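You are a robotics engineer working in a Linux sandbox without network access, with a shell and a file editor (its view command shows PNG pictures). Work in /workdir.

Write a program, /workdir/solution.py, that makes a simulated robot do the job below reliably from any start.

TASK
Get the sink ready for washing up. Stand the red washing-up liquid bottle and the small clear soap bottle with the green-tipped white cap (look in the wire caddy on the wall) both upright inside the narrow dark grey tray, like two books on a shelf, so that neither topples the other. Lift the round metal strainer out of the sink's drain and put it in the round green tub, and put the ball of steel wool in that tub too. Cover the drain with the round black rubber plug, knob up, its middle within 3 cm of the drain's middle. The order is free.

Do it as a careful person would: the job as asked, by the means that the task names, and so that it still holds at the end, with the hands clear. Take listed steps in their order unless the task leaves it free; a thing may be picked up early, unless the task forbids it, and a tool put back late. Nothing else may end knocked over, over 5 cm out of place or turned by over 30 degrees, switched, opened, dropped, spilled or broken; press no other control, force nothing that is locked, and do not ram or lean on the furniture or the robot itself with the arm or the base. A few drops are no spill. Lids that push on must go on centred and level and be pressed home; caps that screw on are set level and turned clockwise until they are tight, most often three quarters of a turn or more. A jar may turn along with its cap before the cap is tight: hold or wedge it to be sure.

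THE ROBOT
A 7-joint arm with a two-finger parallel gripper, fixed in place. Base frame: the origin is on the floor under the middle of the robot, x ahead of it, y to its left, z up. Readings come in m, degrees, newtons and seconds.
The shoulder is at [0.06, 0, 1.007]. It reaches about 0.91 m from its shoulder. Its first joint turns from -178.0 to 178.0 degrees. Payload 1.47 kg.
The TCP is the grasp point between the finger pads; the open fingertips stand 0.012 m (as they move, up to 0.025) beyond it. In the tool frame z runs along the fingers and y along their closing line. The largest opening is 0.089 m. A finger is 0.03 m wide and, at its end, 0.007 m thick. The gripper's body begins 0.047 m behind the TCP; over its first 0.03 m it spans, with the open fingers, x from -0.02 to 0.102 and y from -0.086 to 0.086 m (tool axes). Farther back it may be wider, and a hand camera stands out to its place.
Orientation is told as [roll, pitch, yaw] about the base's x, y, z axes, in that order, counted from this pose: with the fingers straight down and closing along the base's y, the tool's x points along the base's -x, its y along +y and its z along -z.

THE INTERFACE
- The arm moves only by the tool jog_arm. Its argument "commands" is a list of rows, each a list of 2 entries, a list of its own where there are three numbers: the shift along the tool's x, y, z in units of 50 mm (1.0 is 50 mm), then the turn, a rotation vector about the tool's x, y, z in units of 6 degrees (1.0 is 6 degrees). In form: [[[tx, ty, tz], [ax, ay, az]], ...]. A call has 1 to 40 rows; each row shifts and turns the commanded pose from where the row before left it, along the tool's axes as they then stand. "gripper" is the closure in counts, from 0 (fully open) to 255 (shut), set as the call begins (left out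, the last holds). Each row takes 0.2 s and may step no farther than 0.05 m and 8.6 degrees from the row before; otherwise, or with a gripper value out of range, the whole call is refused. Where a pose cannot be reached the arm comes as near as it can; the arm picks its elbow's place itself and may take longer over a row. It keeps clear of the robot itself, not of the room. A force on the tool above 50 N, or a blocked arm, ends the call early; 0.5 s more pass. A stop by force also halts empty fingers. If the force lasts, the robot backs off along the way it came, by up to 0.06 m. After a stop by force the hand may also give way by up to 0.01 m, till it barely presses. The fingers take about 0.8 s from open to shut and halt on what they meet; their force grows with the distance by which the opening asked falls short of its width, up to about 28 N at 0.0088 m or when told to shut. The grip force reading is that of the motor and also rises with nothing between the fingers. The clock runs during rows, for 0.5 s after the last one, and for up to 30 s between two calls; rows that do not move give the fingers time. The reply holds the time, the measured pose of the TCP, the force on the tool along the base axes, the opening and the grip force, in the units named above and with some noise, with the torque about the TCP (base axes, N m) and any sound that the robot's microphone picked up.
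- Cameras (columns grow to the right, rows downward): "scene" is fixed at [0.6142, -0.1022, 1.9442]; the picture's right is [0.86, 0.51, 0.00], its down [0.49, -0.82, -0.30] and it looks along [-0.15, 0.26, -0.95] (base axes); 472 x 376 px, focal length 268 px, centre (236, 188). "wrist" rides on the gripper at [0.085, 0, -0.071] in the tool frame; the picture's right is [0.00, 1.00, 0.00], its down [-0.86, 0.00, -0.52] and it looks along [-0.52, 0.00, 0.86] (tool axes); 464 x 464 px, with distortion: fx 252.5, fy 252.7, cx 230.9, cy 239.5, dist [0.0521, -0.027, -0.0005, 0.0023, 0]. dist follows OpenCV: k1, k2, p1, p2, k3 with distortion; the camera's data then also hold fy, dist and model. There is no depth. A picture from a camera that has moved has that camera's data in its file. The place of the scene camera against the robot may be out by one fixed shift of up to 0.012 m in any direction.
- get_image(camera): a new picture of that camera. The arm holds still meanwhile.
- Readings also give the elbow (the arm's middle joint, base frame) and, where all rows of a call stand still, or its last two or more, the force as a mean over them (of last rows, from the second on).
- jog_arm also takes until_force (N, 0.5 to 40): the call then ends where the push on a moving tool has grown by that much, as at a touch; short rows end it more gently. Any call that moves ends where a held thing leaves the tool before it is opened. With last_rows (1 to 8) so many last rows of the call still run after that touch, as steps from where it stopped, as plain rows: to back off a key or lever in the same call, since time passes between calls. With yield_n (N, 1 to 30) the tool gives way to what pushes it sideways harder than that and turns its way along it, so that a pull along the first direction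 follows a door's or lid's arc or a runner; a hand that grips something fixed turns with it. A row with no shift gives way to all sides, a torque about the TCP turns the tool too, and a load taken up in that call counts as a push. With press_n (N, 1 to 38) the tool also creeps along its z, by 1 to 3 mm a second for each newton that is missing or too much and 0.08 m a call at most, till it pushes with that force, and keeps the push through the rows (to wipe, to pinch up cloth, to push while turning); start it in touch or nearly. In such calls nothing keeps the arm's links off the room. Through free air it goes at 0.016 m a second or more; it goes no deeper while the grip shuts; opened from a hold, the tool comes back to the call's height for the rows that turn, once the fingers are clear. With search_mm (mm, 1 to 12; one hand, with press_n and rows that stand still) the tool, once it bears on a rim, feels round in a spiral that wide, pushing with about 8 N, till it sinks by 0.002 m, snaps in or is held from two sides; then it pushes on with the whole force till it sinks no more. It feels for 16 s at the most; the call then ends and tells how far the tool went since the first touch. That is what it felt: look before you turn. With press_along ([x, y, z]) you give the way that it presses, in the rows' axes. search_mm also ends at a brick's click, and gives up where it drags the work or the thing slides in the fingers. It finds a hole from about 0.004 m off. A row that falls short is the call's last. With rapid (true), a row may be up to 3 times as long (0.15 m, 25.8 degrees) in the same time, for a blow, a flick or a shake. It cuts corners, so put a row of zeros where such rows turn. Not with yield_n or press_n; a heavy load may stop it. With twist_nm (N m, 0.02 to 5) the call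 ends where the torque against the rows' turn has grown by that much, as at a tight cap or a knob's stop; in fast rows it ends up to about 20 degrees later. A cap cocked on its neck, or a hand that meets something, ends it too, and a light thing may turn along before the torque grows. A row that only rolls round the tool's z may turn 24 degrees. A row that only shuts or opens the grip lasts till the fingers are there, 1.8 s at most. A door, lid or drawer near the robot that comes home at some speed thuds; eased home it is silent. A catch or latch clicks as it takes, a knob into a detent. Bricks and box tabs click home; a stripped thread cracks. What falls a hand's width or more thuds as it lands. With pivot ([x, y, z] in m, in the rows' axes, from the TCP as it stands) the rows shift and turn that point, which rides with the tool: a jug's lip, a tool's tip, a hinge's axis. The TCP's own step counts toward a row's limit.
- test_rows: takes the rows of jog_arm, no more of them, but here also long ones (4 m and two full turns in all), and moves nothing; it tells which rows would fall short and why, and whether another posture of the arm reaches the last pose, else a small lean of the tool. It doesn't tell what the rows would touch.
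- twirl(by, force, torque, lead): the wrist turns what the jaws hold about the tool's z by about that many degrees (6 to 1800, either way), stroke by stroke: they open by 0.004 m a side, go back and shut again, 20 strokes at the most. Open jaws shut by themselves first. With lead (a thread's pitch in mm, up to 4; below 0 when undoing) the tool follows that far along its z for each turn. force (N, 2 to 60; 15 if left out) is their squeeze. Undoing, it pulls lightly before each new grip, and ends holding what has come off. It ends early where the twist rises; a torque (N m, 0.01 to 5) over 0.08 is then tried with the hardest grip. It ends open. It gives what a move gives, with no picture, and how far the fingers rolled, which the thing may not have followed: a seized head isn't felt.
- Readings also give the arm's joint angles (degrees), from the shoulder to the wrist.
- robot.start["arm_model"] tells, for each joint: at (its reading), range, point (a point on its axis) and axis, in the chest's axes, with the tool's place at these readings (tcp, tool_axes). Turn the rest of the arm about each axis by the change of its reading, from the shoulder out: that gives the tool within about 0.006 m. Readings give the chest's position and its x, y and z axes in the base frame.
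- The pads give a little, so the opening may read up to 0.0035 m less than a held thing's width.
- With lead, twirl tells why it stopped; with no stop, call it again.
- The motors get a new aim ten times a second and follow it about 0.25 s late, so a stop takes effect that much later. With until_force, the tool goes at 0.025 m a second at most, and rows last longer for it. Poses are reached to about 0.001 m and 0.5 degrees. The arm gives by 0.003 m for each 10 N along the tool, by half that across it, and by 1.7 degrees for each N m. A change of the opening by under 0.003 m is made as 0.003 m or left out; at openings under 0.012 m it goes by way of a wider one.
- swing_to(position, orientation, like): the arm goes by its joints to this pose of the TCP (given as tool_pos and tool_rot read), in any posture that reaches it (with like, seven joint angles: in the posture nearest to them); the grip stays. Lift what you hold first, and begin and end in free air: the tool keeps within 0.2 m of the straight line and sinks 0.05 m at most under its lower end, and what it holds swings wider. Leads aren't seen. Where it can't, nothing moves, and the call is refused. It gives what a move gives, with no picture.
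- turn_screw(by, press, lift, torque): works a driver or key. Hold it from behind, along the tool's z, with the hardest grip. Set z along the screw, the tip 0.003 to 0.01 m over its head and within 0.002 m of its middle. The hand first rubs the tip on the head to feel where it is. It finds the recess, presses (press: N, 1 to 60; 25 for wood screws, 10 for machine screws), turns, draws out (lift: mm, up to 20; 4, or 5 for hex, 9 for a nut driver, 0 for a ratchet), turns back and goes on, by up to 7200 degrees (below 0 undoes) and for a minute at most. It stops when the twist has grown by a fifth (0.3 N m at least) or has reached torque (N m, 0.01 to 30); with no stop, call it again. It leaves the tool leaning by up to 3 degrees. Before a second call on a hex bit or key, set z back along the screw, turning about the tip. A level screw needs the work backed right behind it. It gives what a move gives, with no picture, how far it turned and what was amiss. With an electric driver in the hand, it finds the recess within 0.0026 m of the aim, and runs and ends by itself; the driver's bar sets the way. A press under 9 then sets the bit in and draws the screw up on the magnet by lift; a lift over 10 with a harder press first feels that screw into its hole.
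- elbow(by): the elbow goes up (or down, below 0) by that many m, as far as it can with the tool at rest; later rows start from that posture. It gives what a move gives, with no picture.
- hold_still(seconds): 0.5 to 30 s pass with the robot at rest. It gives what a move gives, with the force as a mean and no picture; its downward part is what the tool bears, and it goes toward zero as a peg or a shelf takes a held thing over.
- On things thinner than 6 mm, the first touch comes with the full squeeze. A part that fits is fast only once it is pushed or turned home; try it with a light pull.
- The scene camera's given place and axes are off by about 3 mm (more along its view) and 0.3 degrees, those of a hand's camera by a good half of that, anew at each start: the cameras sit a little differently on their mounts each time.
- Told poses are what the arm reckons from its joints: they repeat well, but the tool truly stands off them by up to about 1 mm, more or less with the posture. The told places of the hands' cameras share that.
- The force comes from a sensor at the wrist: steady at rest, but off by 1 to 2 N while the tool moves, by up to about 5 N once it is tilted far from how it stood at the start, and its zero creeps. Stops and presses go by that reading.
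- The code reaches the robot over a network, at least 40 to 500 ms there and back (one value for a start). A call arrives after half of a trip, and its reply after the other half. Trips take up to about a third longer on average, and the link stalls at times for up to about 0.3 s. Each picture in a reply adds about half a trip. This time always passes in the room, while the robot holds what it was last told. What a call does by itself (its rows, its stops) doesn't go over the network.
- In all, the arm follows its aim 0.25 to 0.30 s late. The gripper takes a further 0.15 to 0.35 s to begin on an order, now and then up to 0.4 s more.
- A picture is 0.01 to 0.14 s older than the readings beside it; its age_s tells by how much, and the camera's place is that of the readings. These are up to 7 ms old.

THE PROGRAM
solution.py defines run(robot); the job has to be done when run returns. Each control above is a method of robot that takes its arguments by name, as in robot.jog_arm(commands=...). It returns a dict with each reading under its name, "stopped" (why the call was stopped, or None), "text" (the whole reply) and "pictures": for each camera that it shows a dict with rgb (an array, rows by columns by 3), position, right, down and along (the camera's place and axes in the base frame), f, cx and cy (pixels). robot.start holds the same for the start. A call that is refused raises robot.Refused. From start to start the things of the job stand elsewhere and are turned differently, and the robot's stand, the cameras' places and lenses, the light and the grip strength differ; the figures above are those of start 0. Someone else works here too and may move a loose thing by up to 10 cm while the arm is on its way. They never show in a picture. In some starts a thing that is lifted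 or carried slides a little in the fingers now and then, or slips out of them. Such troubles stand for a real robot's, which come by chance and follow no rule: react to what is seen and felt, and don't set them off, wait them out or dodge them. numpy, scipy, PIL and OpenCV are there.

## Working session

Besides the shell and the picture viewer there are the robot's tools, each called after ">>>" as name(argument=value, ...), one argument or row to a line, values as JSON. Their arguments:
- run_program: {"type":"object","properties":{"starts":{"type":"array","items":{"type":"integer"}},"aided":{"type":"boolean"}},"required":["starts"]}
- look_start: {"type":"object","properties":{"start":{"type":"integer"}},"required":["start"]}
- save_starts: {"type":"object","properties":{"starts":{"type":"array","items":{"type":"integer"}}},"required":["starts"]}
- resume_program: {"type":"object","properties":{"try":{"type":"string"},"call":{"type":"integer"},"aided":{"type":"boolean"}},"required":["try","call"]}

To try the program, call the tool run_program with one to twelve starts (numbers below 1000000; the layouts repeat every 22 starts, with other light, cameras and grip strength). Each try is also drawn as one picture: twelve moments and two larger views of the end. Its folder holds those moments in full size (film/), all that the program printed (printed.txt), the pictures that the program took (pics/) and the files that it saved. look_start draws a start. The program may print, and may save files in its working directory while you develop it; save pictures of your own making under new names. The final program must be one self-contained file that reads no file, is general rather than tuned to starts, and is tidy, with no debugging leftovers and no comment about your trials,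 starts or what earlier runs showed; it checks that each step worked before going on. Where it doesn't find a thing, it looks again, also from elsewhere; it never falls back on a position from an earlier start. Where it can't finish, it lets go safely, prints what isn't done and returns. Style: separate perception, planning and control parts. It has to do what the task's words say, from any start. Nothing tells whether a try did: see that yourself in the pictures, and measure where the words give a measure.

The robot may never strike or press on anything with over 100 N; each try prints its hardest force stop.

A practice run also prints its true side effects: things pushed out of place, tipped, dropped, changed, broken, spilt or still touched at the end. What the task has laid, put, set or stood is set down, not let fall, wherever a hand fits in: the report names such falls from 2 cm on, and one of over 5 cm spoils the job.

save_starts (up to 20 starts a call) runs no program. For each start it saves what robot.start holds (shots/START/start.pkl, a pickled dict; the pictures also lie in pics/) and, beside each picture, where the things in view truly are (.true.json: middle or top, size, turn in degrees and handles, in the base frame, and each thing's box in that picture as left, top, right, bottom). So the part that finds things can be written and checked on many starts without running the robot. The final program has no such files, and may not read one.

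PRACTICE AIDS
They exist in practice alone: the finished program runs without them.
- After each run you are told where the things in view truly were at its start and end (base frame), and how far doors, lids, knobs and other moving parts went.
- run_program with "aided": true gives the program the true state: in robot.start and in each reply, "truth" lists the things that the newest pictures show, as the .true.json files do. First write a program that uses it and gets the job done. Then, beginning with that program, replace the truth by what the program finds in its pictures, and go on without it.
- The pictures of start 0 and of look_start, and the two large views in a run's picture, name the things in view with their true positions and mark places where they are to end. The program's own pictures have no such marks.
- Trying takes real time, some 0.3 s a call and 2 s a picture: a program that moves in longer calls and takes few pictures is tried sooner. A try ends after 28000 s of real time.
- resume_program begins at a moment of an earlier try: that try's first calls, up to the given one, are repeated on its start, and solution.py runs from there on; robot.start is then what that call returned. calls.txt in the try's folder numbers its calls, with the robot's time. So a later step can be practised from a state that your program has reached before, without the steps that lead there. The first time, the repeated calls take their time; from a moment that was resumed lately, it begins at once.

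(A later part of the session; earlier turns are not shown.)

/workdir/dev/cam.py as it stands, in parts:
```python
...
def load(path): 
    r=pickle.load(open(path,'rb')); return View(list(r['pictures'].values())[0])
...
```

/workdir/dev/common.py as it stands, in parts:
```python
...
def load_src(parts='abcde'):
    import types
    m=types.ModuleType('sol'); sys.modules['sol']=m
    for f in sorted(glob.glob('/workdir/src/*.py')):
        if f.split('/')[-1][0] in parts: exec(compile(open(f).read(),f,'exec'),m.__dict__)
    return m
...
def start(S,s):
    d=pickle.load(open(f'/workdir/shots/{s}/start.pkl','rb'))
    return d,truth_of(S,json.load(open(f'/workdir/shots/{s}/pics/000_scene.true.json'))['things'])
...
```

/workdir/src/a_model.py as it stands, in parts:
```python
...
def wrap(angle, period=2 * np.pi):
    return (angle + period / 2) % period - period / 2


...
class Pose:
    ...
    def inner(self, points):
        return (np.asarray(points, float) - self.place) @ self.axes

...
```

```bash
cd /workdir; cat src/c_planning.py
```

```text
# ======================================================================================
# Planning
# ======================================================================================

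def hand_axes(azimuth, lean):
    """Tool axes with the fingers leaning from straight down to an azimuth, camera uppermost."""
    z = heading(azimuth) * np.sin(lean) - UP * np.cos(lean)
    x = heading(azimuth) * np.cos(lean) + UP * np.sin(lean)
    return np.stack([x, np.cross(z, x), z], axis=1)


def between(a, b, share):
    turn = Rotation.from_matrix(b.axes @ a.axes.T).as_rotvec()
    return Pose(a.place + share * (b.place - a.place),
                Rotation.from_rotvec(share * turn).as_matrix() @ a.axes)


class Kinematics:
    """The arm's model; every method works on many postures at once."""

    def __init__(self, start):
        model = start["arm_model"]
        chest = Pose(np.array(start["chest position"], float), np.array(start["chest axes"], float).T)
        self.rest, self.limits = np.radians(model["at"]), np.radians(model["range"])
        self.points = chest.outer(model["point"])
        self.axes = unit(np.array(model["axis"]) @ chest.axes.T)
        self.tool = Pose(chest.outer(model["tcp"]),
                         Rotation.from_matrix(chest.axes @ np.array(model["tool_axes"]).T).as_matrix())

    def azimuth(self, point):
        """The direction from the shoulder to a point."""
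        return float(np.arctan2(point[1] - self.points[0, 1], point[0] - self.points[0, 0]))

    def chain(self, joints):
        """The joints' points and axes, and the tool's place and axes."""
        turn, shift = np.tile(np.eye(3), (len(joints), 1, 1)), np.zeros((len(joints), 3))
        points, axes = [], []
        for point, axis, angle in zip(self.points, self.axes, (joints - self.rest).T):
            points.append(turn @ point + shift)
            axes.append(turn @ axis)
            turn = turn @ Rotation.from_rotvec(angle[:, None] * axis).as_matrix()
            shift = points[-1] - turn @ point
        return np.stack(points, 1), np.stack(axes, 1), turn @ self.tool.place + shift, turn @ self.tool.axes

    def solve(self, poses):
        """Elbow-up postures for tool poses, and which of them truly reach their pose."""
        places, goals = np.array([p.place for p in poses]), np.array([p.axes for p in poses])
        joints = np.tile(np.radians([0.0, 15, 0, 100, 0, 50, 0]), (len(poses), 1))
        joints[:, 0] = [self.azimuth(p.outer([0, 0, -0.24])) for p in poses]
        joints[:, 6] = 0.8 * wrap(joints[:, 0] - np.arctan2(goals[:, 0, 1], -goals[:, 1, 1]))
        unwanted = np.array([0, 0, 0.35, 0, 0.12, 0, 0.03])
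        for count in range(45):
            points, axes, place, turn = self.chain(joints)
            twist = Rotation.from_matrix(goals @ turn.transpose(0, 2, 1)).as_rotvec()
            miss = np.concatenate([places - place, 0.25 * twist], axis=1)
            jacobian = np.concatenate([np.cross(axes, place[:, None] - points), 0.25 * axes], axis=2)
            inverse = jacobian @ np.linalg.inv(jacobian.transpose(0, 2, 1) @ jacobian + 1e-4 * np.eye(6))
            relax = -unwanted * joints * (2.0 if count < 36 else 0.0)
            rest = miss - np.einsum("nij,ni->nj", jacobian, relax)
            step = relax + np.einsum("nij,nj->ni", inverse, rest)
            step *= np.minimum(1, 0.3 / (np.abs(step).max(axis=1, keepdims=True) + 1e-9))
            joints = np.clip(joints + step, self.limits[:, 0] + 8 * DEG, self.limits[:, 1] - 8 * DEG)
            joints[:, 3] = np.maximum(joints[:, 3], 36 * DEG)
        return joints, np.linalg.norm(miss, axis=1) < 5e-4

    def spheres(self, joints, extra):
        """Balls that fill the arm, and further ones (x, y, z, radius) that ride with the tool."""
        points, axes, place, turn = self.chain(joints)
        elbow, wrist, flange = points[:, 3], points[:, 5], points[:, 6]
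        forearm = wrist - 0.14 * axes[:, 4]
        balls = [(elbow + d * axes[:, 3], 0.06) for d in (-0.06, 0.02)]
        balls += [(elbow + share * (forearm - elbow), 0.055) for share in (0.35, 0.7, 1.0)]
        balls += [(wrist - d * axes[:, 4] - 0.06 * axes[:, 5], 0.04) for d in (0.05, 0.1)]
        balls += [(wrist + d * axes[:, 5], 0.049) for d in (-0.065, -0.035, 0.0, 0.03)]
        balls += [(flange + d * axes[:, 6], 0.045) for d in (-0.115, -0.075, -0.035, 0.005, 0.04)]
        centres = np.concatenate([np.stack([centre for centre, _ in balls], axis=1),
                                  np.einsum("nij,kj->nki", turn, extra[:, :3]) + place[:, None]], axis=1)
        return centres, np.concatenate([[radius for _, radius in balls], extra[:, 3]])


@dataclass(frozen=True)
class Load:
    """A thing in the hand, and its pose in the tool's frame."""
    name: str
    pose: Pose


def hand_balls(opening, fingers=True, load=None):
    """Balls (x, y, z, radius) in the tool's frame that fill the hand, its camera and its load."""
    balls = [(0.085, 0, -0.075, 0.028), (0.06, 0, -0.1, 0.03)]
    for side in (-1, 1):
        balls += [(0, side * 0.018, -0.07, 0.026), (0, side * (opening / 4 + 0.046), -0.058, 0.019)]
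        if fingers:
            balls += [(0, side * (opening / 2 + 0.01), -0.025, 0.018)]
            balls += [(x, side * (opening / 2 + 0.003), fingertip(opening) - 0.008, 0.009)
                      for x in (-0.008, 0.008)]
    if load:
        shape = SHAPES[load.name]
        radius = min(shape.height / 2, shape.half[1], 0.012)
        for z in np.linspace(radius, max(shape.height - radius, radius), 1 + int(shape.height / 0.035)):
            for way in np.arange(8) * np.pi / 4:
                spot = heading(way) * [*(shape.half - radius), 0] + z * UP
                balls.append((*load.pose.outer(spot), radius + 0.002))
    return np.array(balls)


class Obstacles:
    """The fixed kitchen and the loose things, as boxes, rods and upright cylinders."""

    def __init__(self, room, things):
        self.room, self.things = room, things
        x0, x1, y0, y1 = BASIN
        front, wall = WORKTOP[0], 0.255
        blocks = np.array([
            (front, x0, -2, 2, 0, COUNTER_Z + 0.003), (x1 - 0.015, wall, -2, 2, 0, COUNTER_Z + 0.003),
            (front, wall, -2, y0 + 0.015, 0, COUNTER_Z), (front, wall, y1 - 0.015, 2, 0, COUNTER_Z),
            (front, wall, -2, 2, 0, DRAIN_Z - 0.005),           # the basin's floor
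            (wall, 1, -2, 2, 0, 1.07), (0.29, 1, -2, 2, 0, 3),  # wall and window
            (0.25, 1, 0.16, 2, 0, 3), (0.25, 1, -2, -0.28, 0, 3),   # curtains
            (0.163, wall, 0.008, 0.26, 0.9, CADDY_RAIL_Z),      # caddy
            (0.165, 0.2, -0.33, -0.215, 1.03, 1.31),            # towel
            (0.058, 0.2, -0.595, -0.345, 0.8, 0.87),            # utensil holder: pan
            (0.095, 0.2, -0.595, -0.345, 0.8, 1.05),            # utensil holder: rack
            (0.19, wall, -0.69, -0.31, 0.8, 1.08),              # cutting board
            (-0.33, 0.0, -0.93, -0.865, 0.8, 0.885),            # bottle brush
            (-0.12, wall, -1.5, -0.97, 0.8, 0.96),              # dish rack
            (0.12, 0.22, 0.1, 0.27, 0.8, 0.86),                 # soap dish
            (-0.15, wall, 0.45, 1.2, 0.8, 1.1),                 # pots and paper roll
        ], float)
        self.boxes = [(Pose(block.reshape(3, 2).mean(axis=1)), np.diff(block.reshape(3, 2)).ravel() / 2)
                      for block in blocks]
        self.rods = [
            ((0.17, -2, 1.3), (0.17, 2, 1.3), 0.012),                   # rail
            ((0.155, 0.145, 1.135), (0.165, 0.135, 1.32), 0.024),       # hanging brush
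            ((0.163, -0.128, 0.97), (0.163, -0.128, 1.06), 0.033),      # mixer
            ((0.163, -0.128, 1.075), (0.095, -0.187, 1.088), 0.018),    # its lever
            ((0.21, -0.21, 1.01), (0.21, -0.05, 1.01), 0.03),           # its pipes
            ((0.163, -0.128, 0.965), (0.03, -0.245, 0.985), 0.018),     # spout
            ((0.02, -0.252, 0.975), (0.02, -0.252, 0.915), 0.022),      # its outlet
            ((0.13, 0.26, 0.84), (0.11, 0.25, 0.99), 0.045),            # filter tap
        ]
        self.cylinders = [((0.103, -0.807, COUNTER_Z), 0.145, 0.125)]   # colander
        for name, pose in things.items():
            shape, pose = SHAPES[name], room.inverse() @ pose
            if shape.is_round:
                self.cylinders.append((pose.place, shape.half[0], shape.height + 0.005))
            else:
                height = shape.sections[-2, 0] if name in CAPS else shape.height
                self.boxes.append((pose @ Pose(UP * height / 2), np.array([*shape.half, height / 2])))
            if name in CAPS:
                self.rods.append((pose.outer(UP * height), pose.outer(UP * (CAPS[name].height - 0.012)), 0.02))

    def without(self, *names):
        return Obstacles(self.room, {k: pose for k, pose in self.things.items() if k not in names})

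    def distance(self, points):
        points = self.room.inner(points)
        least = np.full(points.shape[:-1], np.inf)
        excesses = [np.abs(pose.inner(points)) - half for pose, half in self.boxes]
        excesses += [np.stack([np.linalg.norm(points[..., :2] - foot[:2], axis=-1) - radius,
                               points[..., 2] - foot[2] - height], axis=-1)
                     for foot, radius, height in self.cylinders]
        for excess in excesses:
            least = np.minimum(least, np.linalg.norm(np.maximum(excess, 0), axis=-1)
                               + np.minimum(excess.max(axis=-1), 0))
        for a, b, radius in self.rods:
            along, offset = np.subtract(b, a), points - a
            share = np.clip(offset @ along / (along @ along), 0, 1)
            least = np.minimum(least, np.linalg.norm(offset - share[..., None] * along, axis=-1) - radius)
        return least


@dataclass(frozen=True)
class Grip:
    """How a thing is taken from above."""
    low: float          # the fingers' lowest corner, above the thing's foot
    bite: float         # the middle of the held part, above that corner
    width: float        # of the held part
    opening: float      # on the way in
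    release: float      # opening when letting go
    lift: float         # straight up, to get it clear
    leans: tuple        # degrees, the most liked first


GRIPS = {
    "soap": Grip(0.090, 0.011, 0.032, 0.064, 0.052, 0.074, (37, 42, 48)),
    "red": Grip(0.188, 0.008, 0.031, 0.070, 0.056, 0.030, (25, 20, 30, 15, 36, 8)),
    "wool": Grip(0.003, 0.012, 0.050, 0.082, 0.058, 0.060, (20, 25, 15, 30, 8, 35, 40)),
    "strainer": Grip(0.005, 0.016, 0.008, 0.032, 0.024, 0.065, (15, 20, 10, 25, 30, 35)),
    "plug": Grip(0.014, 0.011, 0.017, 0.058, 0.040, 0.040, (8, 0, 15, 22)),
}
HOVER = 0.075


def grasp_pose(grip, thing, azimuth, lean):
    """The tool pose that has a standing thing's axis in the middle of the pads."""
    axes, slope = hand_axes(azimuth, lean), max(np.tan(lean), 1e-6)
    near, far = -grip.bite * slope, min(grip.bite / slope, 0.03 / np.cos(lean) - grip.bite * slope)
    corner = thing.place + grip.low * UP - heading(azimuth) * (near + far) / 2
    return Pose(corner - axes @ [-0.015, 0, fingertip(grip.width)], axes)


def approach_pose(name, grasp):
    """Where the hand waits and looks before it goes in."""
    return grasp.shifted(-0.06 * grasp.axes[:, 2] + 0.02 * UP if name == "soap" else HOVER * UP)


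@dataclass(frozen=True)
class Goal:
    """A pose in which to set a thing down, and how far above it the way in begins."""
    pose: Pose
    rise: float
    cost: float = 0.0


class Planner:
    """Chooses grasps, places to look from, and ways between poses."""

    def __init__(self, start):
        self.arm = Kinematics(start)

    def clearance(self, joints, obstacles, balls):
        centres, radii = self.arm.spheres(joints, balls)
        return (obstacles.distance(centres) - radii).min(axis=1)

    def strain(self, poses, obstacles, balls):
        """A cost for each tool pose: high near obstacles or the arm's limits, inf where it can't be."""
        joints, reached = self.arm.solve(poses)
        gap = self.clearance(joints, obstacles, balls)
        cost = (3 * np.maximum(1 - gap / 0.035, 0) ** 2
                + np.maximum(60 * DEG - joints[:, 3], 0) ** 2 / (20 * DEG) ** 2
                + np.maximum(joints[:, 3] - 150 * DEG, 0) ** 2 / (15 * DEG) ** 2
                + joints ** 2 @ [0, 0, 0.3, 0, 0.15, 0, 0.05])
        return np.where(reached & (gap > 0.002), cost, np.inf)

    def stroke_strain(self, pairs, obstacles, opening):
        """The cost of short straight strokes, each given by its two ends."""
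        cost = self.strain([pose for pair in pairs for pose in pair], obstacles,
                           hand_balls(opening, fingers=False))
        return cost.reshape(-1, 2).max(axis=1)

    def placings(self, name, helds, goals, obstacles):
        """For each pose of a thing in the tool's frame: the least cost of setting it down, and where."""
        options = []
        for index, held in enumerate(helds):
            for goal in goals:
                tool = goal.pose @ held.inverse()
                facing = np.arctan2(tool.axes[0, 1], -tool.axes[1, 1])
                if SHAPES[name].is_round:
                    turns = self.arm.azimuth(tool.place) - facing + np.arange(-60, 61, 15) * DEG
                else:
                    turns = (0.0, np.pi)
                for turn in turns:
                    pose = Pose(goal.pose.place, about_z(turn) @ goal.pose.axes)
                    options.append((index, replace(goal, pose=pose), pose @ held.inverse()))
        around = obstacles.without(name, "tub") if name in ("wool", "strainer") else obstacles.without(name)
        costs = self.stroke_strain([(tool, tool.shifted(goal.rise * UP)) for _, goal, tool in options],
                                   around, GRIPS[name].release)
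        best = [(np.inf, None)] * len(helds)
        for cost, (index, goal, _) in zip(costs, options):
            if cost + goal.cost < best[index][0]:
                best[index] = (cost + goal.cost, goal)
        return best

    def transfer(self, name, goals, obstacles):
        """The cost and the (azimuth, lean) of the best grasp from which a goal can be reached."""
        thing, grip = obstacles.things[name], GRIPS[name]
        azimuths = self.arm.azimuth(thing.place) + np.arange(-120, 121, 10) * DEG
        angles = [(azimuth, lean * DEG) for lean in grip.leans for azimuth in azimuths]
        grasps = [grasp_pose(grip, thing, *pair) for pair in angles]
        around = obstacles.without(name)
        costs = np.maximum(*(self.stroke_strain(
            [(grasp, end(grasp)) for grasp in grasps], around, opening) for end, opening in (
                (lambda grasp: approach_pose(name, grasp), grip.opening),
                (lambda grasp: grasp.shifted(grip.lift * UP), grip.width))))
        costs += np.repeat(0.06 * np.arange(len(grip.leans)), len(azimuths))
        chosen = np.flatnonzero(np.isfinite(costs))
        if SHAPES[name].is_round:
            chosen = np.argmin(costs.reshape(len(grip.leans), -1), axis=1) + np.arange(0, len(costs), len(azimuths))
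        if len(chosen) == 0:
            return np.inf, None
        placings = self.placings(name, [grasps[k].inverse() @ thing for k in chosen], goals, obstacles)
        totals = costs[chosen] + [cost for cost, _ in placings]
        best = int(np.argmin(totals))
        return totals[best], angles[chosen[best]] if np.isfinite(totals[best]) else None

    def vantage(self, target, distance, mount, obstacles, balls, turn=0.0, slant=0.0, held=None):
        """A tool pose that shows a point from about `slant` off straight above, or None.

        `turn` is the liked azimuth, counted from the arm's own direction. With `held` (the tool's
        axes now) the tool only turns about the vertical, and the point shows above the load.
        """
        sight = Rotation.from_rotvec([0, (12 if held is None else 27) * DEG, 0]).apply(mount.axes[:, 2])
        poses, costs = [], []
        for swing, far, lean in product(np.arange(-45, 46, 15) * DEG, (1.0, 0.85, 1.2, 1.45),
                                        np.arange(10, 81, 7) * DEG if held is None else [None]):
            azimuth = self.arm.azimuth(target) + turn + swing
            axes = (hand_axes(azimuth, lean) if held is None
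                    else about_z(azimuth - np.arctan2(held[0, 1], -held[1, 1])) @ held)
            way = axes @ sight
            poses.append(Pose(target - far * distance * way - axes @ mount.place, axes))
            costs.append(((np.arccos(-way[2]) - slant) / (22 * DEG)) ** 2 + (swing / (40 * DEG)) ** 2
                         + (np.log(far) / 0.3) ** 2)
        costs = costs + self.strain(poses, obstacles, balls)
        return poses[np.argmin(costs)] if np.isfinite(costs.min()) else None

    def route(self, joints, tool, goal, obstacles, balls, load=None):
        """Postures to swing through, one after the other, to a tool pose; None if there is no way."""
        aside = np.cross(UP, unit(goal.place - tool.place + 1e-6))
        top = max(tool.place[2], goal.place[2])
        stops = [end.shifted(rise * UP - back * heading(self.arm.azimuth(end.place)))
                 for end in (tool, goal) for rise, back in product((0, 0.04, 0.09, 0.16, 0.24), (0, 0.08))
                 if rise or back]
        for share, shift, z in product((0.25, 0.5, 0.75), (-0.12, 0, 0.12), (0.96, 1.04, 1.12, 1.2, top)):
            middle = between(tool, goal, share)
            stops.append(Pose(at_height(middle.place + shift * aside, z), middle.axes))
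        postures, reached = self.arm.solve([goal] + stops)
        if not reached[0]:
            return None
        reached[1:] &= self.clearance(postures[1:], obstacles, balls) > 0.02
        nodes = np.vstack([joints, postures[reached]])
        least_gap = min(0.01, self.clearance(nodes[:2], obstacles, balls).min() - 0.003)
        lengths = 0.5 + np.linalg.norm((nodes[:, None] - nodes) * [2, 2, 1, 1.5, 0.5, 0.7, 0.4], axis=2)
        costs, checked = lengths.copy(), set()
        for _ in range(400):
            path = shortest_path(costs)
            if path is None:
                return None
            fresh = [leg for leg in zip(path, path[1:]) if leg not in checked]
            if not fresh:
                return nodes[path[1:]]
            for a, b in fresh:
                checked |= {(a, b), (b, a)}
                costs[a, b] = costs[b, a] = lengths[a, b] + self.leg_risk(
                    nodes[a], nodes[b], obstacles, balls, load, least_gap)
        return None

    def leg_risk(self, a, b, obstacles, balls, load, least_gap):
        """What a swing between two postures costs in near misses, and in tilting or baring a load."""
        joints = np.linspace(a, b, 6 + int(np.abs(b - a).max() / (2.5 * DEG)))
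        gap = self.clearance(joints, obstacles, balls)
        _, _, places, axes = self.arm.chain(joints)
        if gap.min() < least_gap or places[:, 2].min() < places[[0, -1], 2].min() - 0.04:
            return np.inf
        steps = np.linalg.norm(np.diff(places, axis=0), axis=1) + 0.002
        risk = 60 * np.maximum(1 - gap / 0.04, 0) ** 2
        if load:
            ups = axes[:, 2]
            wobble = np.linalg.norm(ups - np.linspace(ups[0], ups[-1], len(ups)), axis=1)
            overhang = WORKTOP[0] + 0.06 - obstacles.room.inner(places)[:, 0]
            risk += 2 * (wobble / (5 * DEG)) ** 2 + 150 * np.maximum(overhang, 0)
            risk += 15 * np.maximum(places[:, 2] - COUNTER_Z - 0.1, 0)
        return float(steps @ (risk[1:] + risk[:-1]) / 2)


def shortest_path(costs):
    """The cheapest chain of nodes from node 0 to node 1, or None."""
    totals, before = dijkstra(np.where(np.isfinite(costs), costs, 0), indices=0, return_predecessors=True)
    if not np.isfinite(totals[1]):
        return None
    path = [1]
    while path[0] != 0:
        path.insert(0, int(before[path[0]]))
    return path


def goals_for(name, things, room, side):
    """Where a thing may be set down. `side` (1 or -1) tells the soap's end of the tray."""
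    if name == "plug":
        return [Goal(Pose(at_height(room.place, DRAIN_Z)), 0.05)]
    if name in CAPS:
        tray = things["tray"]
        along = tray.axes[:, 0] * np.sign(tray.axes[:, 0] @ room.axes[:, 1] + 1e-9) * side
        place = at_height(tray.place + along * (0.05 if name == "soap" else -0.044), TRAY_FLOOR_Z)
        return [Goal(Pose(place, about_z(tray.yaw)), 0.094)]
    tub = at_height(things["tub"].place, TUB_FLOOR_Z)
    if name == "wool":
        ways = np.arctan2(tub[1], tub[0]) + np.array([0, -45, 45]) * DEG
        return [Goal(Pose(tub + 0.031 * heading(way)), 0.078, 0.1 * k) for k, way in enumerate(ways)]
    wool = things.get("wool")
    away = unit(at_height(tub - wool.place, 0)) if wool and apart(wool.place, tub) < 0.07 else 0 * UP
    return [Goal(Pose(tub + 0.014 * away), 0.076)]
```

```bash
cd /workdir; cat dev/common.py dev/explib.py dev/t5.py dev/t4.py dev/mp.py; cat solution.py | sed -n 1,200p; ls shots/0 shots/0/pics; cat shots/0/pics/*scene*.true.json | head -c 2500
```

```text
import sys,glob,pickle,json,time
import numpy as np, cv2
np.set_printoptions(suppress=True,precision=4,linewidth=160)
def load_src(parts='abcde'):
    import types
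    m=types.ModuleType('sol'); sys.modules['sol']=m
    for f in sorted(glob.glob('/workdir/src/*.py')):
        if f.split('/')[-1][0] in parts: exec(compile(open(f).read(),f,'exec'),m.__dict__)
    return m
NAMES={'washing-up liquid bottle':'red','dish soap bottle':'soap','drain strainer':'strainer','small plastic tub':'tub','steel scourer':'wool','sink plug':'plug','door tray':'tray','plug hole':'drain'}
def truth_of(S,things):
    out={}
    for t in things:
        if t['name'] in NAMES:
            n=NAMES[t['name']]; c=t.get('centre',t.get('top')); z=t['foot_top_z'][0] if 'foot_top_z' in t else (0.82 if n=='tray' else 0)
            out[n]=S.Pose.level(c[0],c[1],z,np.radians(t['yaw']+(90 if n=='drain' else 0)))
    return out
def start(S,s):
    d=pickle.load(open(f'/workdir/shots/{s}/start.pkl','rb'))
    return d,truth_of(S,json.load(open(f'/workdir/shots/{s}/pics/000_scene.true.json'))['things'])
def tile(ims,cols):
    h=max(i.shape[0] for i in ims); w=max(i.shape[1] for i in ims)
    ims=[cv2.copyMakeBorder(i,0,h-i.shape[0],0,w-i.shape[1],0) for i in ims]
    while len(ims)%cols: ims.append(ims[0]*0)
    return np.vstack([np.hstack(ims[i:i+cols]) for i in range(0,len(ims),cols)])
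import numpy as np, pickle, time
from scipy.spatial.transform import Rotation as Rot
R0=np.diag([-1.,1,-1])
def rot_of(rpy): return Rot.from_euler('xyz',rpy,degrees=True).as_matrix()@R0
def rpy_of(R): return Rot.from_matrix(R@R0).as_euler('xyz',degrees=True)
def Rz(a): return Rot.from_euler('z',a,degrees=True).as_matrix()
def Ry(a): return Rot.from_euler('y',a,degrees=True).as_matrix()
def tool(yaw=0,tilt=0,spin=0): return Rz(yaw)@Ry(-tilt)@Rz(spin)@R0
class Arm:
    def __init__(s,robot):
        s.r=robot; s.last=robot.start; s.log=[]
    @property
    def p(s): return np.array(s.last['tool_pos'])
    @property
    def R(s): return rot_of(s.last['tool_rot'])
    def rows(s,p,R,step=0.04,turn=7.):
        p0,Ra=s.p,s.R
        rv=Rot.from_matrix(Ra.T@R).as_rotvec()
        n=max(1,int(np.ceil(max(np.linalg.norm(p-p0)/step,np.degrees(np.linalg.norm(rv))/turn))))
        out=[]
        for i in range(n):
            Ri=Ra@Rot.from_rotvec(rv*i/n).as_matrix()
            out.append([(Ri.T@(p-p0)/n/0.05).tolist(),(np.degrees(rv)/n/6).tolist()])
        return out
    def move(s,p,R=None,step=0.04,turn=7.,**kw):
        p=np.array(p,float); R=s.R if R is None else R
        rows=s.rows(p,R,step,turn)
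        for i in range(0,len(rows),40):
            t=time.time()
            s.last=s.r.jog_arm(commands=rows[i:i+40],**kw)
            if s.last['stopped']: break
        s.show('move err %s'%np.round((s.p-p)*1000,1))
        return s.last
    def show(s,m):
        L=s.last
        print(m,'t',L['time'],L['tool_pos'],L['tool_rot'],'F',L['wrist_force'],'w',L['grip_width'],L['gripper_force'],'q',L['joint angles'],L['stopped'],list(L.get('pictures',{})))
    def grip(s,g,n=5):
        s.last=s.r.jog_arm(commands=[[[0,0,0],[0,0,0]]]*n,gripper=g); s.show('grip %d'%g)
    def snap(s,name,cam='wrist'):
        r=s.r.get_image(camera=cam)
        pickle.dump(r,open(name+'.pkl','wb'))
        return r
from common import *
S=load_src('abc')
for s in range(22):
    d,T=start(S,s); room=T.pop('drain'); P=S.Planner(d); t0=time.time()
    for side in (1,-1):
        th=dict(T); line='%2d side %2d'%(s,side)
        for n in ['soap','red','wool','strainer','plug']:
            g=S.goals_for(n,th,room,side); c,a=P.transfer(n,g,S.Obstacles(room,th))
            line+=' | %s %5.2f'%(n[:4],c)+(' az%4.0f l%2.0f'%(np.degrees(a[0]-room.yaw),np.degrees(a[1])) if a else ' '*11)
            th[n]=g[0].pose
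        print(line,'%.1fs'%(time.time()-t0))
from common import *
S=load_src('ab')
for s in range(40):
    d,T=start(S,s); v=S.View(d['pictures']['scene']); t0=time.time()
    r=S.find_room(v); e=T['drain'].inner(r.pose.place)*1000
    line='%2d room %4.0f %4.0f %4.1f s%.2f|'%(s,e[0],e[1],np.degrees(r.pose.yaw-T['drain'].yaw),r.support)
    t1=time.time()
    for n in ['tray','tub','plug','red','wool']:
        sh=S.SHAPES[n]
        c=[S.fit_edges(S.shape_parts([v],sh),p) for p in S.likely_poses(v,sh,r.pose,S.WORKTOP,0.82)]
        c.sort(key=lambda x:-x.merit)
        if not c: line+=' %s NONE'%n; continue
        line+=' %s %3.0f %s%.2f/%.2f'%(n,1000*S.apart(c[0].pose.place,T[n].place),'' if sh.is_round else '%3.0fd '%np.degrees(S.wrap(c[0].pose.yaw-T[n].yaw,np.pi)),c[0].merit,max([x.merit for x in c if S.apart(x.pose.place,c[0].pose.place)>0.02]+[0]))
    print(line,'%.1f %.1f'%(t1-t0,time.time()-t1))
import pickle,sys,cv2,numpy as np
# usage: mp.py out cols scale dir names...
out,cols,sc,d=sys.argv[1],int(sys.argv[2]),float(sys.argv[3]),sys.argv[4]
ims=[]
for n in sys.argv[5:]:
    r=pickle.load(open(f'{d}/{n}.pkl','rb'))
    p=list(r['pictures'].values())[0]
    im=np.zeros((464,472,3),np.uint8); a=p['rgb'][:,:,::-1]; im[:a.shape[0],:a.shape[1]]=a
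    im=cv2.resize(im,None,fx=sc,fy=sc,interpolation=cv2.INTER_CUBIC); cv2.putText(im,n,(5,20),0,0.7,(0,255,255),2); ims.append(im)
while len(ims)%cols: ims.append(ims[0]*0)
cv2.imwrite(out,np.vstack([np.hstack(ims[i:i+cols]) for i in range(0,len(ims),cols)]))
import numpy as np, pickle, time
from scipy.spatial.transform import Rotation as Rot
R0=np.diag([-1.,1,-1])
def rot_of(rpy): return Rot.from_euler('xyz',rpy,degrees=True).as_matrix()@R0
def rpy_of(R): return Rot.from_matrix(R@R0).as_euler('xyz',degrees=True)
def Rz(a): return Rot.from_euler('z',a,degrees=True).as_matrix()
def Ry(a): return Rot.from_euler('y',a,degrees=True).as_matrix()
def tool(yaw=0,tilt=0,spin=0): return Rz(yaw)@Ry(-tilt)@Rz(spin)@R0
class Arm:
    def __init__(s,robot):
        s.r=robot; s.last=robot.start; s.log=[]
    @property
    def p(s): return np.array(s.last['tool_pos'])
    @property
    def R(s): return rot_of(s.last['tool_rot'])
    def rows(s,p,R,step=0.04,turn=7.):
        p0,Ra=s.p,s.R
        rv=Rot.from_matrix(Ra.T@R).as_rotvec()
        n=max(1,int(np.ceil(max(np.linalg.norm(p-p0)/step,np.degrees(np.linalg.norm(rv))/turn))))
        out=[]
        for i in range(n):
            Ri=Ra@Rot.from_rotvec(rv*i/n).as_matrix()
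            out.append([(Ri.T@(p-p0)/n/0.05).tolist(),(np.degrees(rv)/n/6).tolist()])
        return out
    def move(s,p,R=None,step=0.04,turn=7.,**kw):
        p=np.array(p,float); R=s.R if R is None else R
        rows=s.rows(p,R,step,turn)
        for i in range(0,len(rows),40):
            t=time.time()
            s.last=s.r.jog_arm(commands=rows[i:i+40],**kw)
            if s.last['stopped']: break
        s.show('move err %s'%np.round((s.p-p)*1000,1))
        return s.last
    def show(s,m):
        L=s.last
        print(m,'t',L['time'],L['tool_pos'],L['tool_rot'],'F',L['wrist_force'],'w',L['grip_width'],L['gripper_force'],'q',L['joint angles'],L['stopped'],list(L.get('pictures',{})))
    def grip(s,g,n=5):
        s.last=s.r.jog_arm(commands=[[[0,0,0],[0,0,0]]]*n,gripper=g); s.show('grip %d'%g)
    def snap(s,name,cam='wrist'):
        r=s.r.get_image(camera=cam)
        pickle.dump(r,open(name+'.pkl','wb'))
        return r
import numpy as np
from scipy.spatial.transform import Rotation as Rot
def rodr(a,t):
    x,y,z=a; K=np.array([[0,-z,y],[z,0,-x],[-y,x,0]])
    return np.eye(3)+np.sin(t)*K+(1-np.cos(t))*K@K
class Kin:
    def __init__(s,start):
        m=start['arm_model']; C=np.array(start['chest axes']).T; o=np.array(start['chest position'])
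        s.at=np.radians(m['at']); s.rng=np.radians(m['range'])
        s.pt=np.array(m['point'])@C.T+o; s.ax=np.array(m['axis'])@C.T; s.ax/=np.linalg.norm(s.ax,axis=1)[:,None]
        s.tcp=C@np.array(m['tcp'])+o; s.R=Rot.from_matrix(C@np.array(m['tool_axes']).T).as_matrix()
    def chain(s,q):
        R=np.eye(3); t=np.zeros(3); P=[];A=[]
        for i in range(7):
            P.append(R@s.pt[i]+t); A.append(R@s.ax[i])
            Ri=rodr(s.ax[i],q[i]-s.at[i]); t=t+R@(s.pt[i]-Ri@s.pt[i]); R=R@Ri
        return np.array(P),np.array(A),R@s.tcp+t,R@s.R
    def ik(s,p,R,q0,pref=None,it=80):
        q=np.array(q0,float)
        for k in range(it):
            P,A,pp,RR=s.chain(q)
            e=np.r_[p-pp,0.25*Rot.from_matrix(R@RR.T).as_rotvec()]
            J=np.vstack([np.cross(A,pp-P).T,0.25*A.T])
            Ji=J.T@np.linalg.inv(J@J.T+1e-4*np.eye(6))
            dq=Ji@e
            if pref is not None and k<it-10: dq+=(np.eye(7)-Ji@J)@(0.3*pref(q))
            dq*=min(1,0.3/max(1e-9,np.abs(dq).max()))
            q=np.clip(q+dq,s.rng[:,0],s.rng[:,1])
        return q,np.linalg.norm(e)
np.set_printoptions(suppress=True,precision=4)
def run(robot):
    a=Arm(robot); k=Kin(robot.start)
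    T={t['name']:np.array(t.get('centre',t.get('top'))) for t in robot.start['truth']}
    Y={t['name']:t.get('yaw') for t in robot.start['truth']}
    def show(m):
        L=a.last; print(m[:28],L['tool_pos'],'F',L['wrist_force'],'w',L['grip_width'],L['gripper_force'],(L['stopped'] or '')[:60])
    a.show=lambda m:None
    D=T['drain strainer']*[1,1,0]; Z=np.array([0,0,1.])
    pref=lambda q:np.array([0,0,-q[2],0,-0.2*q[4],0,-0.2*q[6]])
    def swing(p,R):
        p=np.array(p)
        q,e=k.ik(p,R,np.radians([np.degrees(np.arctan2(p[1],p[0])),0,0,100,0,70,0]),pref)
        assert e<0.002,(p,e)
        a.last=robot.swing_to(position=list(p),orientation=rpy_of(R).tolist(),like=np.degrees(q).tolist())
    def truth(n):
        r=a.snap(n); print('   ',[(t['name'][:12],t.get('centre'),t.get('yaw'),t.get('tilt')) for t in r['truth'] if t['name'] in names])
    def weigh(m): a.last=robot.hold_still(seconds=0.6); show(m)
    swing([0.4,-0.05,1.15],tool(0,0,180))
    V=tool(-30,0,180); P=np.array([0.3,-0.25,0.87])
    swing(P+0.1*Z,V); a.move(P,V)
    for g in (0,80,140,200,255):
        a.grip(g); a.move(P-0.018*Z,V); a.move(P-0.045*Z,V,step=0.001,until_force=3); show('touch %d'%g); weigh('  rest'); a.move(P,V)
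    # strainer
    names=['drain strainer']
    a.grip(170); R=tool(0,25,180); zt=R[:,2]
    swing(P+0.15*Z,V); swing(D+[0,0,0.95],R)
    tip=D+[0.004,0,0.628]; G=tip-0.024*zt
    swing(G+0.08*Z,R); weigh('over'); a.move(G+0.02*Z,R); a.move(G,R,step=0.002,until_force=3); show('down'); a.grip(255,6); show('shut'); truth('st1')
    a.move(G+0.08*Z,R,step=0.01); weigh('lifted'); truth('st2')
    swing(G+0.33*Z,R); tub=T['small plastic tub']*[1,1,0]; R2=tool(-65,25,180)
    swing([0.5,-0.3,1.07],tool(-35,25,180))
    G2=tub+Rz(-65)@(G-D)+[0.008,-0.015,0.827-0.616]
    swing(G2+[0.12,0.12,0.12],R2); truth('st3'); a.move(G2+0.1*Z,R2); truth('st4'); a.move(G2+0.015*Z,R2,step=0.02); a.move(G2-0.015*Z,R2,step=0.0015,until_force=3); show('set'); a.grip(170); truth('st5')
    a.move(G2+0.1*Z,R2); truth('st6')
    # wool
    names=['steel scourer','drain strainer']
    W=T['steel scourer']; R=tool(-50,30,180); G=W*[1,1,0]+0.832*Z-0.02*R[:,2]+0.008*Rz(-50)[:,0]
    a.grip(40); swing(G+0.1*Z-0.02*Rz(-50)[:,0],R); truth('w1'); a.move(G+0.02*Z,R); a.move(G,R,step=0.002,until_force=3); show('down')
    for g in (110,130,160,255): a.grip(g); show('shut %d'%g)
    truth('w2'); a.move(G+0.1*Z-0.02*Rz(-50)[:,0],R,step=0.02); weigh('lifted'); truth('w3')
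    R2=tool(-65,30,180); G2=tub+Rz(-15)@(G-W*[1,1,0])+[-0.016,0.034,0.007]
    a.move(G2+0.09*Z,R2); truth('w4'); a.move(G2+0.04*Z,R2,step=0.02); a.move(G2,R2,step=0.002,until_force=3); show('set'); a.grip(90); truth('w5'); a.move(G2+0.1*Z,R2); truth('w6')
    swing(G2+[0.08,0.15,0.2],R2); swing([0.45,-0.35,1.08],tool(-45,10,180))
    # plug
    names=['sink plug']
    Pl=T['sink plug']*[1,1,0]; R=tool(-45,0,180); G=Pl+(0.834+0.024)*Z
    a.grip(120); swing(G+0.2*Z,R); a.move(G+0.06*Z,R); truth('p1'); a.move(G+0.02*Z,R); a.move(G,R,step=0.002,until_force=3); show('down'); a.grip(255,6); show('shut'); truth('p2')
    a.move(G+0.12*Z,R,step=0.02); weigh('lifted'); truth('p3'); R2=tool(0,0,180); G2=D+(0.654+0.038)*Z
    swing(D+[-0.05,0,0.98],R2); swing(G2+0.08*Z,R2); truth('p4'); a.move(G2+0.012*Z,R2,step=0.02); a.move(G2-0.025*Z,R2,step=0.0015,until_force=3); show('set'); a.grip(120); truth('p5'); a.move(G2+0.1*Z,R2); truth('p6')
    swing(D+[0,0,1.05],tool(0,25,180))
    # soap
    names=['dish soap bottle','soap bottle cap']
    S=T['dish soap bottle']*[1,1,0]; R=tool(0,45,180); G=S+[0,0,1.052]
    a.grip(70); swing(G-0.12*R[:,2],R); truth('s1'); a.move(G-0.05*R[:,2],R); truth('s2'); a.move(G,R,step=0.004,until_force=3); show('down'); truth('s3')
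    for g in (150,170,255): a.grip(g); show('shut %d'%g)
    truth('s4'); a.move(G+0.07*Z,R,step=0.005,until_force=6); weigh('lifted'); truth('s5'); a.move(G+[-0.12,0,0.07],R,step=0.02); truth('s6')
    Tr=T['door tray']; ty=Y['door tray']-90; e=Rz(ty)[:,1]; R2=tool(ty,45,180); G2=Tr+0.045*e+(1.052-0.943)*Z
    swing(G+[-0.25,-0.1,0.07],R); swing(G2+0.2*Z,R2); a.move(G2+0.1*Z,R2); truth('s7'); a.move(G2+0.012*Z,R2,step=0.005,until_force=3); show('in'); a.move(G2-0.01*Z,R2,step=0.0015,until_force=3); show('set'); a.grip(90); truth('s8'); a.move(G2+0.08*Z,R2); truth('s9')
    # red
    names=['washing-up liquid bottle','dish soap bottle']
    B=T['washing-up liquid bottle']*[1,1,0]; dy=(Y['door tray']-Y['washing-up liquid bottle']+90)%180-90
    az=-40-dy*0.7; R=tool(az,25,180); G=B+[0,0,1.031]
    a.move(G2+0.2*Z,R2); a.grip(70); swing(G+0.08*Z,R); truth('r1'); a.move(G,R,step=0.004,until_force=3); show('down'); a.grip(255,6); show('shut'); truth('r2')
    a.move(G+0.1*Z,R,step=0.01); weigh('lifted'); truth('r3'); R2=tool(az+dy,25,180); G2=Tr-0.045*e+(1.031-0.82)*Z
    a.move(G2+0.1*Z,R2,step=0.02,turn=4); truth('r4'); a.move(G2+0.012*Z,R2,step=0.005,until_force=3); show('in'); a.move(G2-0.01*Z,R2,step=0.0015,until_force=3); show('set'); a.grip(70); truth('r5'); a.move(G2+0.08*Z,R2); truth('r6')
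shots/0:
pics
start.pkl

shots/0/pics:
000_scene.json
000_scene.png
000_scene.true.json
000_wrist.json
000_wrist.png
000_wrist.true.json
{"time_s": 0.0, "things": [{"name": "washing-up liquid bottle", "centre": [0.597, -0.158, 0.921], "size": [0.078, 0.05, 0.203], "yaw": 51.0, "tilt": 0, "foot_top_z": [0.82, 1.023], "box": [212, 274, 235, 292]}, {"name": "door tray", "top": [0.648, 0.053, 0.824], "size": [0.155, 0.046], "yaw": -58.0}, {"name": "dish soap bottle", "centre": [0.497, 0.647, 0.995], "size": [0.07, 0.042, 0.103], "yaw": -84.0, "tilt": 0, "foot_top_z": [0.943, 1.046], "box": [295, 88, 310, 107]}, {"name": "drain strainer", "centre": [0.389, 0.456, 0.629], "size": [0.097, 0.097, 0.026], "yaw": -45.0, "tilt": 0, "foot_top_z": [0.616, 0.642], "box": [243, 145, 262, 161]}, {"name": "small plastic tub", "centre": [0.772, -0.182, 0.852], "size": [0.154, 0.15, 0.064], "yaw": -46.0, "tilt": 0, "foot_top_z": [0.82, 0.884], "box": [241, 291, 284, 338]}, {"name": "steel scourer", "centre": [0.82, -0.042, 0.835], "size": [0.05, 0.05, 0.03], "yaw": -45.0, "tilt": 0, "foot_top_z": [0.82, 0.85], "box": [283, 278, 296, 292]}, {"name": "sink plug", "centre": [0.514, -0.056, 0.835], "size": [0.116, 0.116, 0.031], "yaw": -74.0, "tilt": 0, "foot_top_z": [0.82, 0.851], "box": [206, 233, 235, 262]}, {"name": "plug hole", "top": [0.389, 0.456, 0.654], "size": [0.028, 0.028], "yaw": -45.0}, {"name": "cap of the red washing-up liquid bottle", "centre": [0.597, -0.158, 1.018], "size": [0.031, 0.031, 0.016], "yaw": 51.0, "tilt": 0, "foot_top_z": [1.01, 1.026], "box": [218, 278, 227, 288]}, {"name": "storage tray", "centre": [0.648, 0.053, 0.861], "size": [0.224, 0.067, 0.082], "yaw": -58.0, "tilt": 0, "foot_top_z": [0.82, 0.902], "box": [254, 210, 274, 269]}]}
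```

View /workdir/start0/pics/000_scene.png

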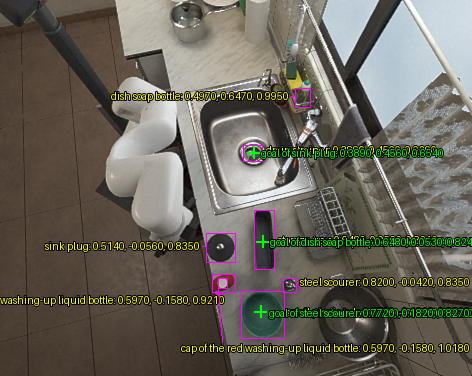

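View /workdir/start0/pics/000_wrist.png

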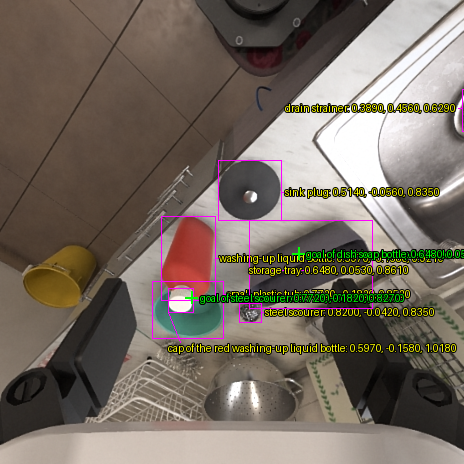

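```bash
cd /workdir/dev; cat > t6.py <<'E'
from common import *
S=load_src('abc')
for s in range(22):
    d,T=start(S,s); room=T.pop('drain')
    b=room.inner([0.06,0,0])
    line='%2d yaw%3.0f sh(%.2f %.2f)'%(s,np.degrees(room.yaw),b[0],b[1])
    for n in ['tray','red','tub','wool','plug','soap']:
        p=room.inner(T[n].place); line+=' %s(%.2f %.2f%s)'%(n,p[0],p[1],' %4.0f'%np.degrees(S.wrap(T[n].yaw-room.yaw,np.pi)) if n in('tray','red','soap') else '')
    print(line)
print(d['tool_pos'],d['tool_rot'],d['joint angles']); print(d['arm_model'])
E
python3 t6.py; ls ../runs/005_start1 | head -80
```

```text
 0 yaw 45 sh(-0.56 -0.09) tray(-0.10 -0.47   77) red(-0.29 -0.58    6) tub(-0.18 -0.72) wool(-0.05 -0.66) plug(-0.27 -0.45) soap(0.21 0.06   51)
 1 yaw  0 sh(-0.54 -0.05) tray(-0.06 -0.42  -81) red(-0.24 -0.55   10) tub(-0.21 -0.73) wool(-0.05 -0.66) plug(-0.24 -0.39) soap(0.20 0.05  -90)
 2 yaw  0 sh(-0.49 0.00) tray(-0.07 -0.45  -66) red(-0.19 -0.57   89) tub(-0.23 -0.72) wool(-0.05 -0.66) plug(-0.23 -0.44) soap(0.20 0.05  -90)
 3 yaw  0 sh(-0.49 0.00) tray(-0.04 -0.42   87) red(-0.27 -0.57  -32) tub(-0.26 -0.72) wool(-0.07 -0.70) plug(-0.27 -0.40) soap(0.21 0.04    1)
 4 yaw  0 sh(-0.54 -0.05) tray(-0.02 -0.43  -83) red(-0.27 -0.53   12) tub(-0.17 -0.74) wool(-0.05 -0.66) plug(-0.17 -0.40) soap(0.22 0.05   82)
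 5 yaw  0 sh(-0.49 -0.10) tray(-0.05 -0.53  -85) red(-0.26 -0.57  -14) tub(-0.26 -0.72) wool(-0.09 -0.78) plug(-0.21 -0.44) soap(0.20 0.05  -90)
 6 yaw  0 sh(-0.49 0.00) tray(-0.02 -0.49  -89) red(-0.25 -0.54   20) tub(-0.19 -0.75) wool(-0.05 -0.66) plug(-0.18 -0.39) soap(0.20 0.05  -90)
 7 yaw  0 sh(-0.49 -0.05) tray(-0.04 -0.49  -61) red(-0.27 -0.57   85) tub(-0.24 -0.75) wool(-0.06 -0.66) plug(-0.21 -0.44) soap(0.21 0.05  -85)
 8 yaw 45 sh(-0.56 -0.24) tray(-0.08 -0.48  -90) red(-0.28 -0.58   -5) tub(-0.25 -0.74) wool(-0.09 -0.74) plug(-0.24 -0.41) soap(0.20 0.05  -90)
 9 yaw  0 sh(-0.49 -0.15) tray(-0.03 -0.47  -75) red(-0.29 -0.55  -37) tub(-0.22 -0.77) wool(-0.05 -0.66) plug(-0.23 -0.37) soap(0.20 0.05  -90)
10 yaw  0 sh(-0.49 -0.15) tray(-0.02 -0.46  -88) red(-0.26 -0.57    1) tub(-0.26 -0.72) wool(-0.06 -0.77) plug(-0.28 -0.43) soap(0.21 0.03  -16)
11 yaw  0 sh(-0.49 -0.10) tray(-0.07 -0.48  -80) red(-0.20 -0.59  -55) tub(-0.17 -0.74) wool(-0.05 -0.66) plug(-0.23 -0.44) soap(0.20 0.05  -90)
12 yaw  0 sh(-0.49 -0.05) tray(-0.06 -0.45  -74) red(-0.25 -0.53  -21) tub(-0.19 -0.74) wool(-0.05 -0.66) plug(-0.23 -0.39) soap(0.20 0.05  -90)
13 yaw  0 sh(-0.49 -0.10) tray(-0.08 -0.46  -73) red(-0.27 -0.59   48) tub(-0.23 -0.75) wool(-0.09 -0.73) plug(-0.27 -0.44) soap(0.20 0.05  -90)
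14 yaw  0 sh(-0.49 -0.05) tray(-0.06 -0.48   89) red(-0.19 -0.53   16) tub(-0.27 -0.72) wool(-0.08 -0.69) plug(-0.25 -0.38) soap(0.20 0.05  -90)
15 yaw  0 sh(-0.59 -0.05) tray(-0.04 -0.45  -65) red(-0.28 -0.57   79) tub(-0.20 -0.75) wool(-0.05 -0.66) plug(-0.24 -0.37) soap(0.20 0.07   20)
16 yaw  0 sh(-0.49 0.00) tray(-0.09 -0.46   86) red(-0.26 -0.53  -11) tub(-0.25 -0.68) wool(-0.07 -0.67) plug(-0.22 -0.38) soap(0.22 0.05  -71)
17 yaw  0 sh(-0.54 -0.05) tray(-0.08 -0.48  -90) red(-0.21 -0.59    5) tub(-0.26 -0.75) wool(-0.05 -0.66) plug(-0.20 -0.44) soap(0.20 0.05  -90)
18 yaw  0 sh(-0.49 -0.05) tray(-0.13 -0.45  -90) red(-0.29 -0.59   56) tub(-0.20 -0.77) wool(-0.05 -0.66) plug(-0.26 -0.40) soap(0.20 0.05  -90)
19 yaw  0 sh(-0.49 0.00) tray(-0.04 -0.41  -65) red(-0.29 -0.54   89) tub(-0.18 -0.73) wool(-0.05 -0.66) plug(-0.26 -0.41) soap(0.22 0.05  -80)
20 yaw  0 sh(-0.49 -0.10) tray(-0.06 -0.45   79) red(-0.22 -0.59  -12) tub(-0.23 -0.74) wool(-0.05 -0.66) plug(-0.26 -0.39) soap(0.20 0.05  -90)
21 yaw  0 sh(-0.59 -0.05) tray(-0.02 -0.46   86) red(-0.27 -0.56   13) tub(-0.24 -0.76) wool(-0.05 -0.66) plug(-0.20 -0.42) soap(0.20 0.05  -90)
[0.3562, -0.182, 1.2572] [-0.1, -0.1, -0.1] [-37.9, -13.7, 4.8, 81.7, 1.2, 111.7, 147.3]
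{'at': [-37.9, -13.71, 4.78, 81.74, 1.19, 111.75, 147.3], 'range': [[-175.0, 175.0], [-116.0, 118.0], [-175.0, 175.0], [-3.0, 181.0], [-175.0, 175.0], [-95.0, 178.0], [-175.0, 175.0]], 'point': [[0.06, 0.0, 0.0], [0.06, 0.0, 0.0], [0.0052, 0.0426, 0.2847], [0.048, 0.0149, 0.2971], [0.2917, -0.1402, 0.4968], [0.2917, -0.1402, 0.4968], [0.3558, -0.1815, 0.4]], 'axis': [[0.0, 0.0, 1.0], [0.6143, 0.7891, 0.0], [-0.187, 0.1456, 0.9715], [0.5482, 0.8361, -0.0198], [0.7799, -0.5025, 0.3733], [0.5418, 0.8405, -0.0004], [0.0022, -0.002, -1.0]], 'slides': [False, False, False, False, False, False, False], 'tcp': [0.3561, -0.1818, 0.2502], 'tool_axes': [[-1.0, 0.0018, -0.0022], [0.0018, 1.0, -0.002], [0.0022, -0.002, -1.0]]}
calls.txt
film
film.png
p1.pkl
p2.pkl
p3.pkl
p4.pkl
p5.pkl
p6.pkl
pics
printed.txt
r1.pkl
r2.pkl
r3.pkl
r4.pkl
r5.pkl
r6.pkl
s1.pkl
s2.pkl
s3.pkl
s4.pkl
s5.pkl
s6.pkl
s7.pkl
s8.pkl
s9.pkl
solution.py
st1.pkl
st2.pkl
st3.pkl
st4.pkl
st5.pkl
st6.pkl
w1.pkl
w2.pkl
w3.pkl
w4.pkl
w5.pkl
w6.pkl
```

```bash
cd /workdir; python3 dev/mp.py view/a.png 3 1.2 runs/005_start1 w1 w2 st3 st4 r1 r4; python3 - <<'E'
import cv2,numpy as np
ims=[]
for s in (10,5,8,13):
    im=cv2.imread(f'/workdir/shots/{s}/pics/000_scene.png'); ims.append(cv2.resize(im[150:376,120:472],None,fx=2.2,fy=2.2,interpolation=cv2.INTER_CUBIC))
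cv2.imwrite('/workdir/view/b.png',np.vstack([np.hstack(ims[:2]),np.hstack(ims[2:])]))
E
python3 -c "
import json
for t in json.load(open('/workdir/shots/10/pics/000_scene.true.json'))['things']: print(t['name'])"
```

```text
washing-up liquid bottle
door tray
dish soap bottle
drain strainer
small plastic tub
steel scourer
sink plug
plug hole
rubber band
rubber band
rubber band
rubber band
mixer lever
rubber band
rubber band end
rubber band
```

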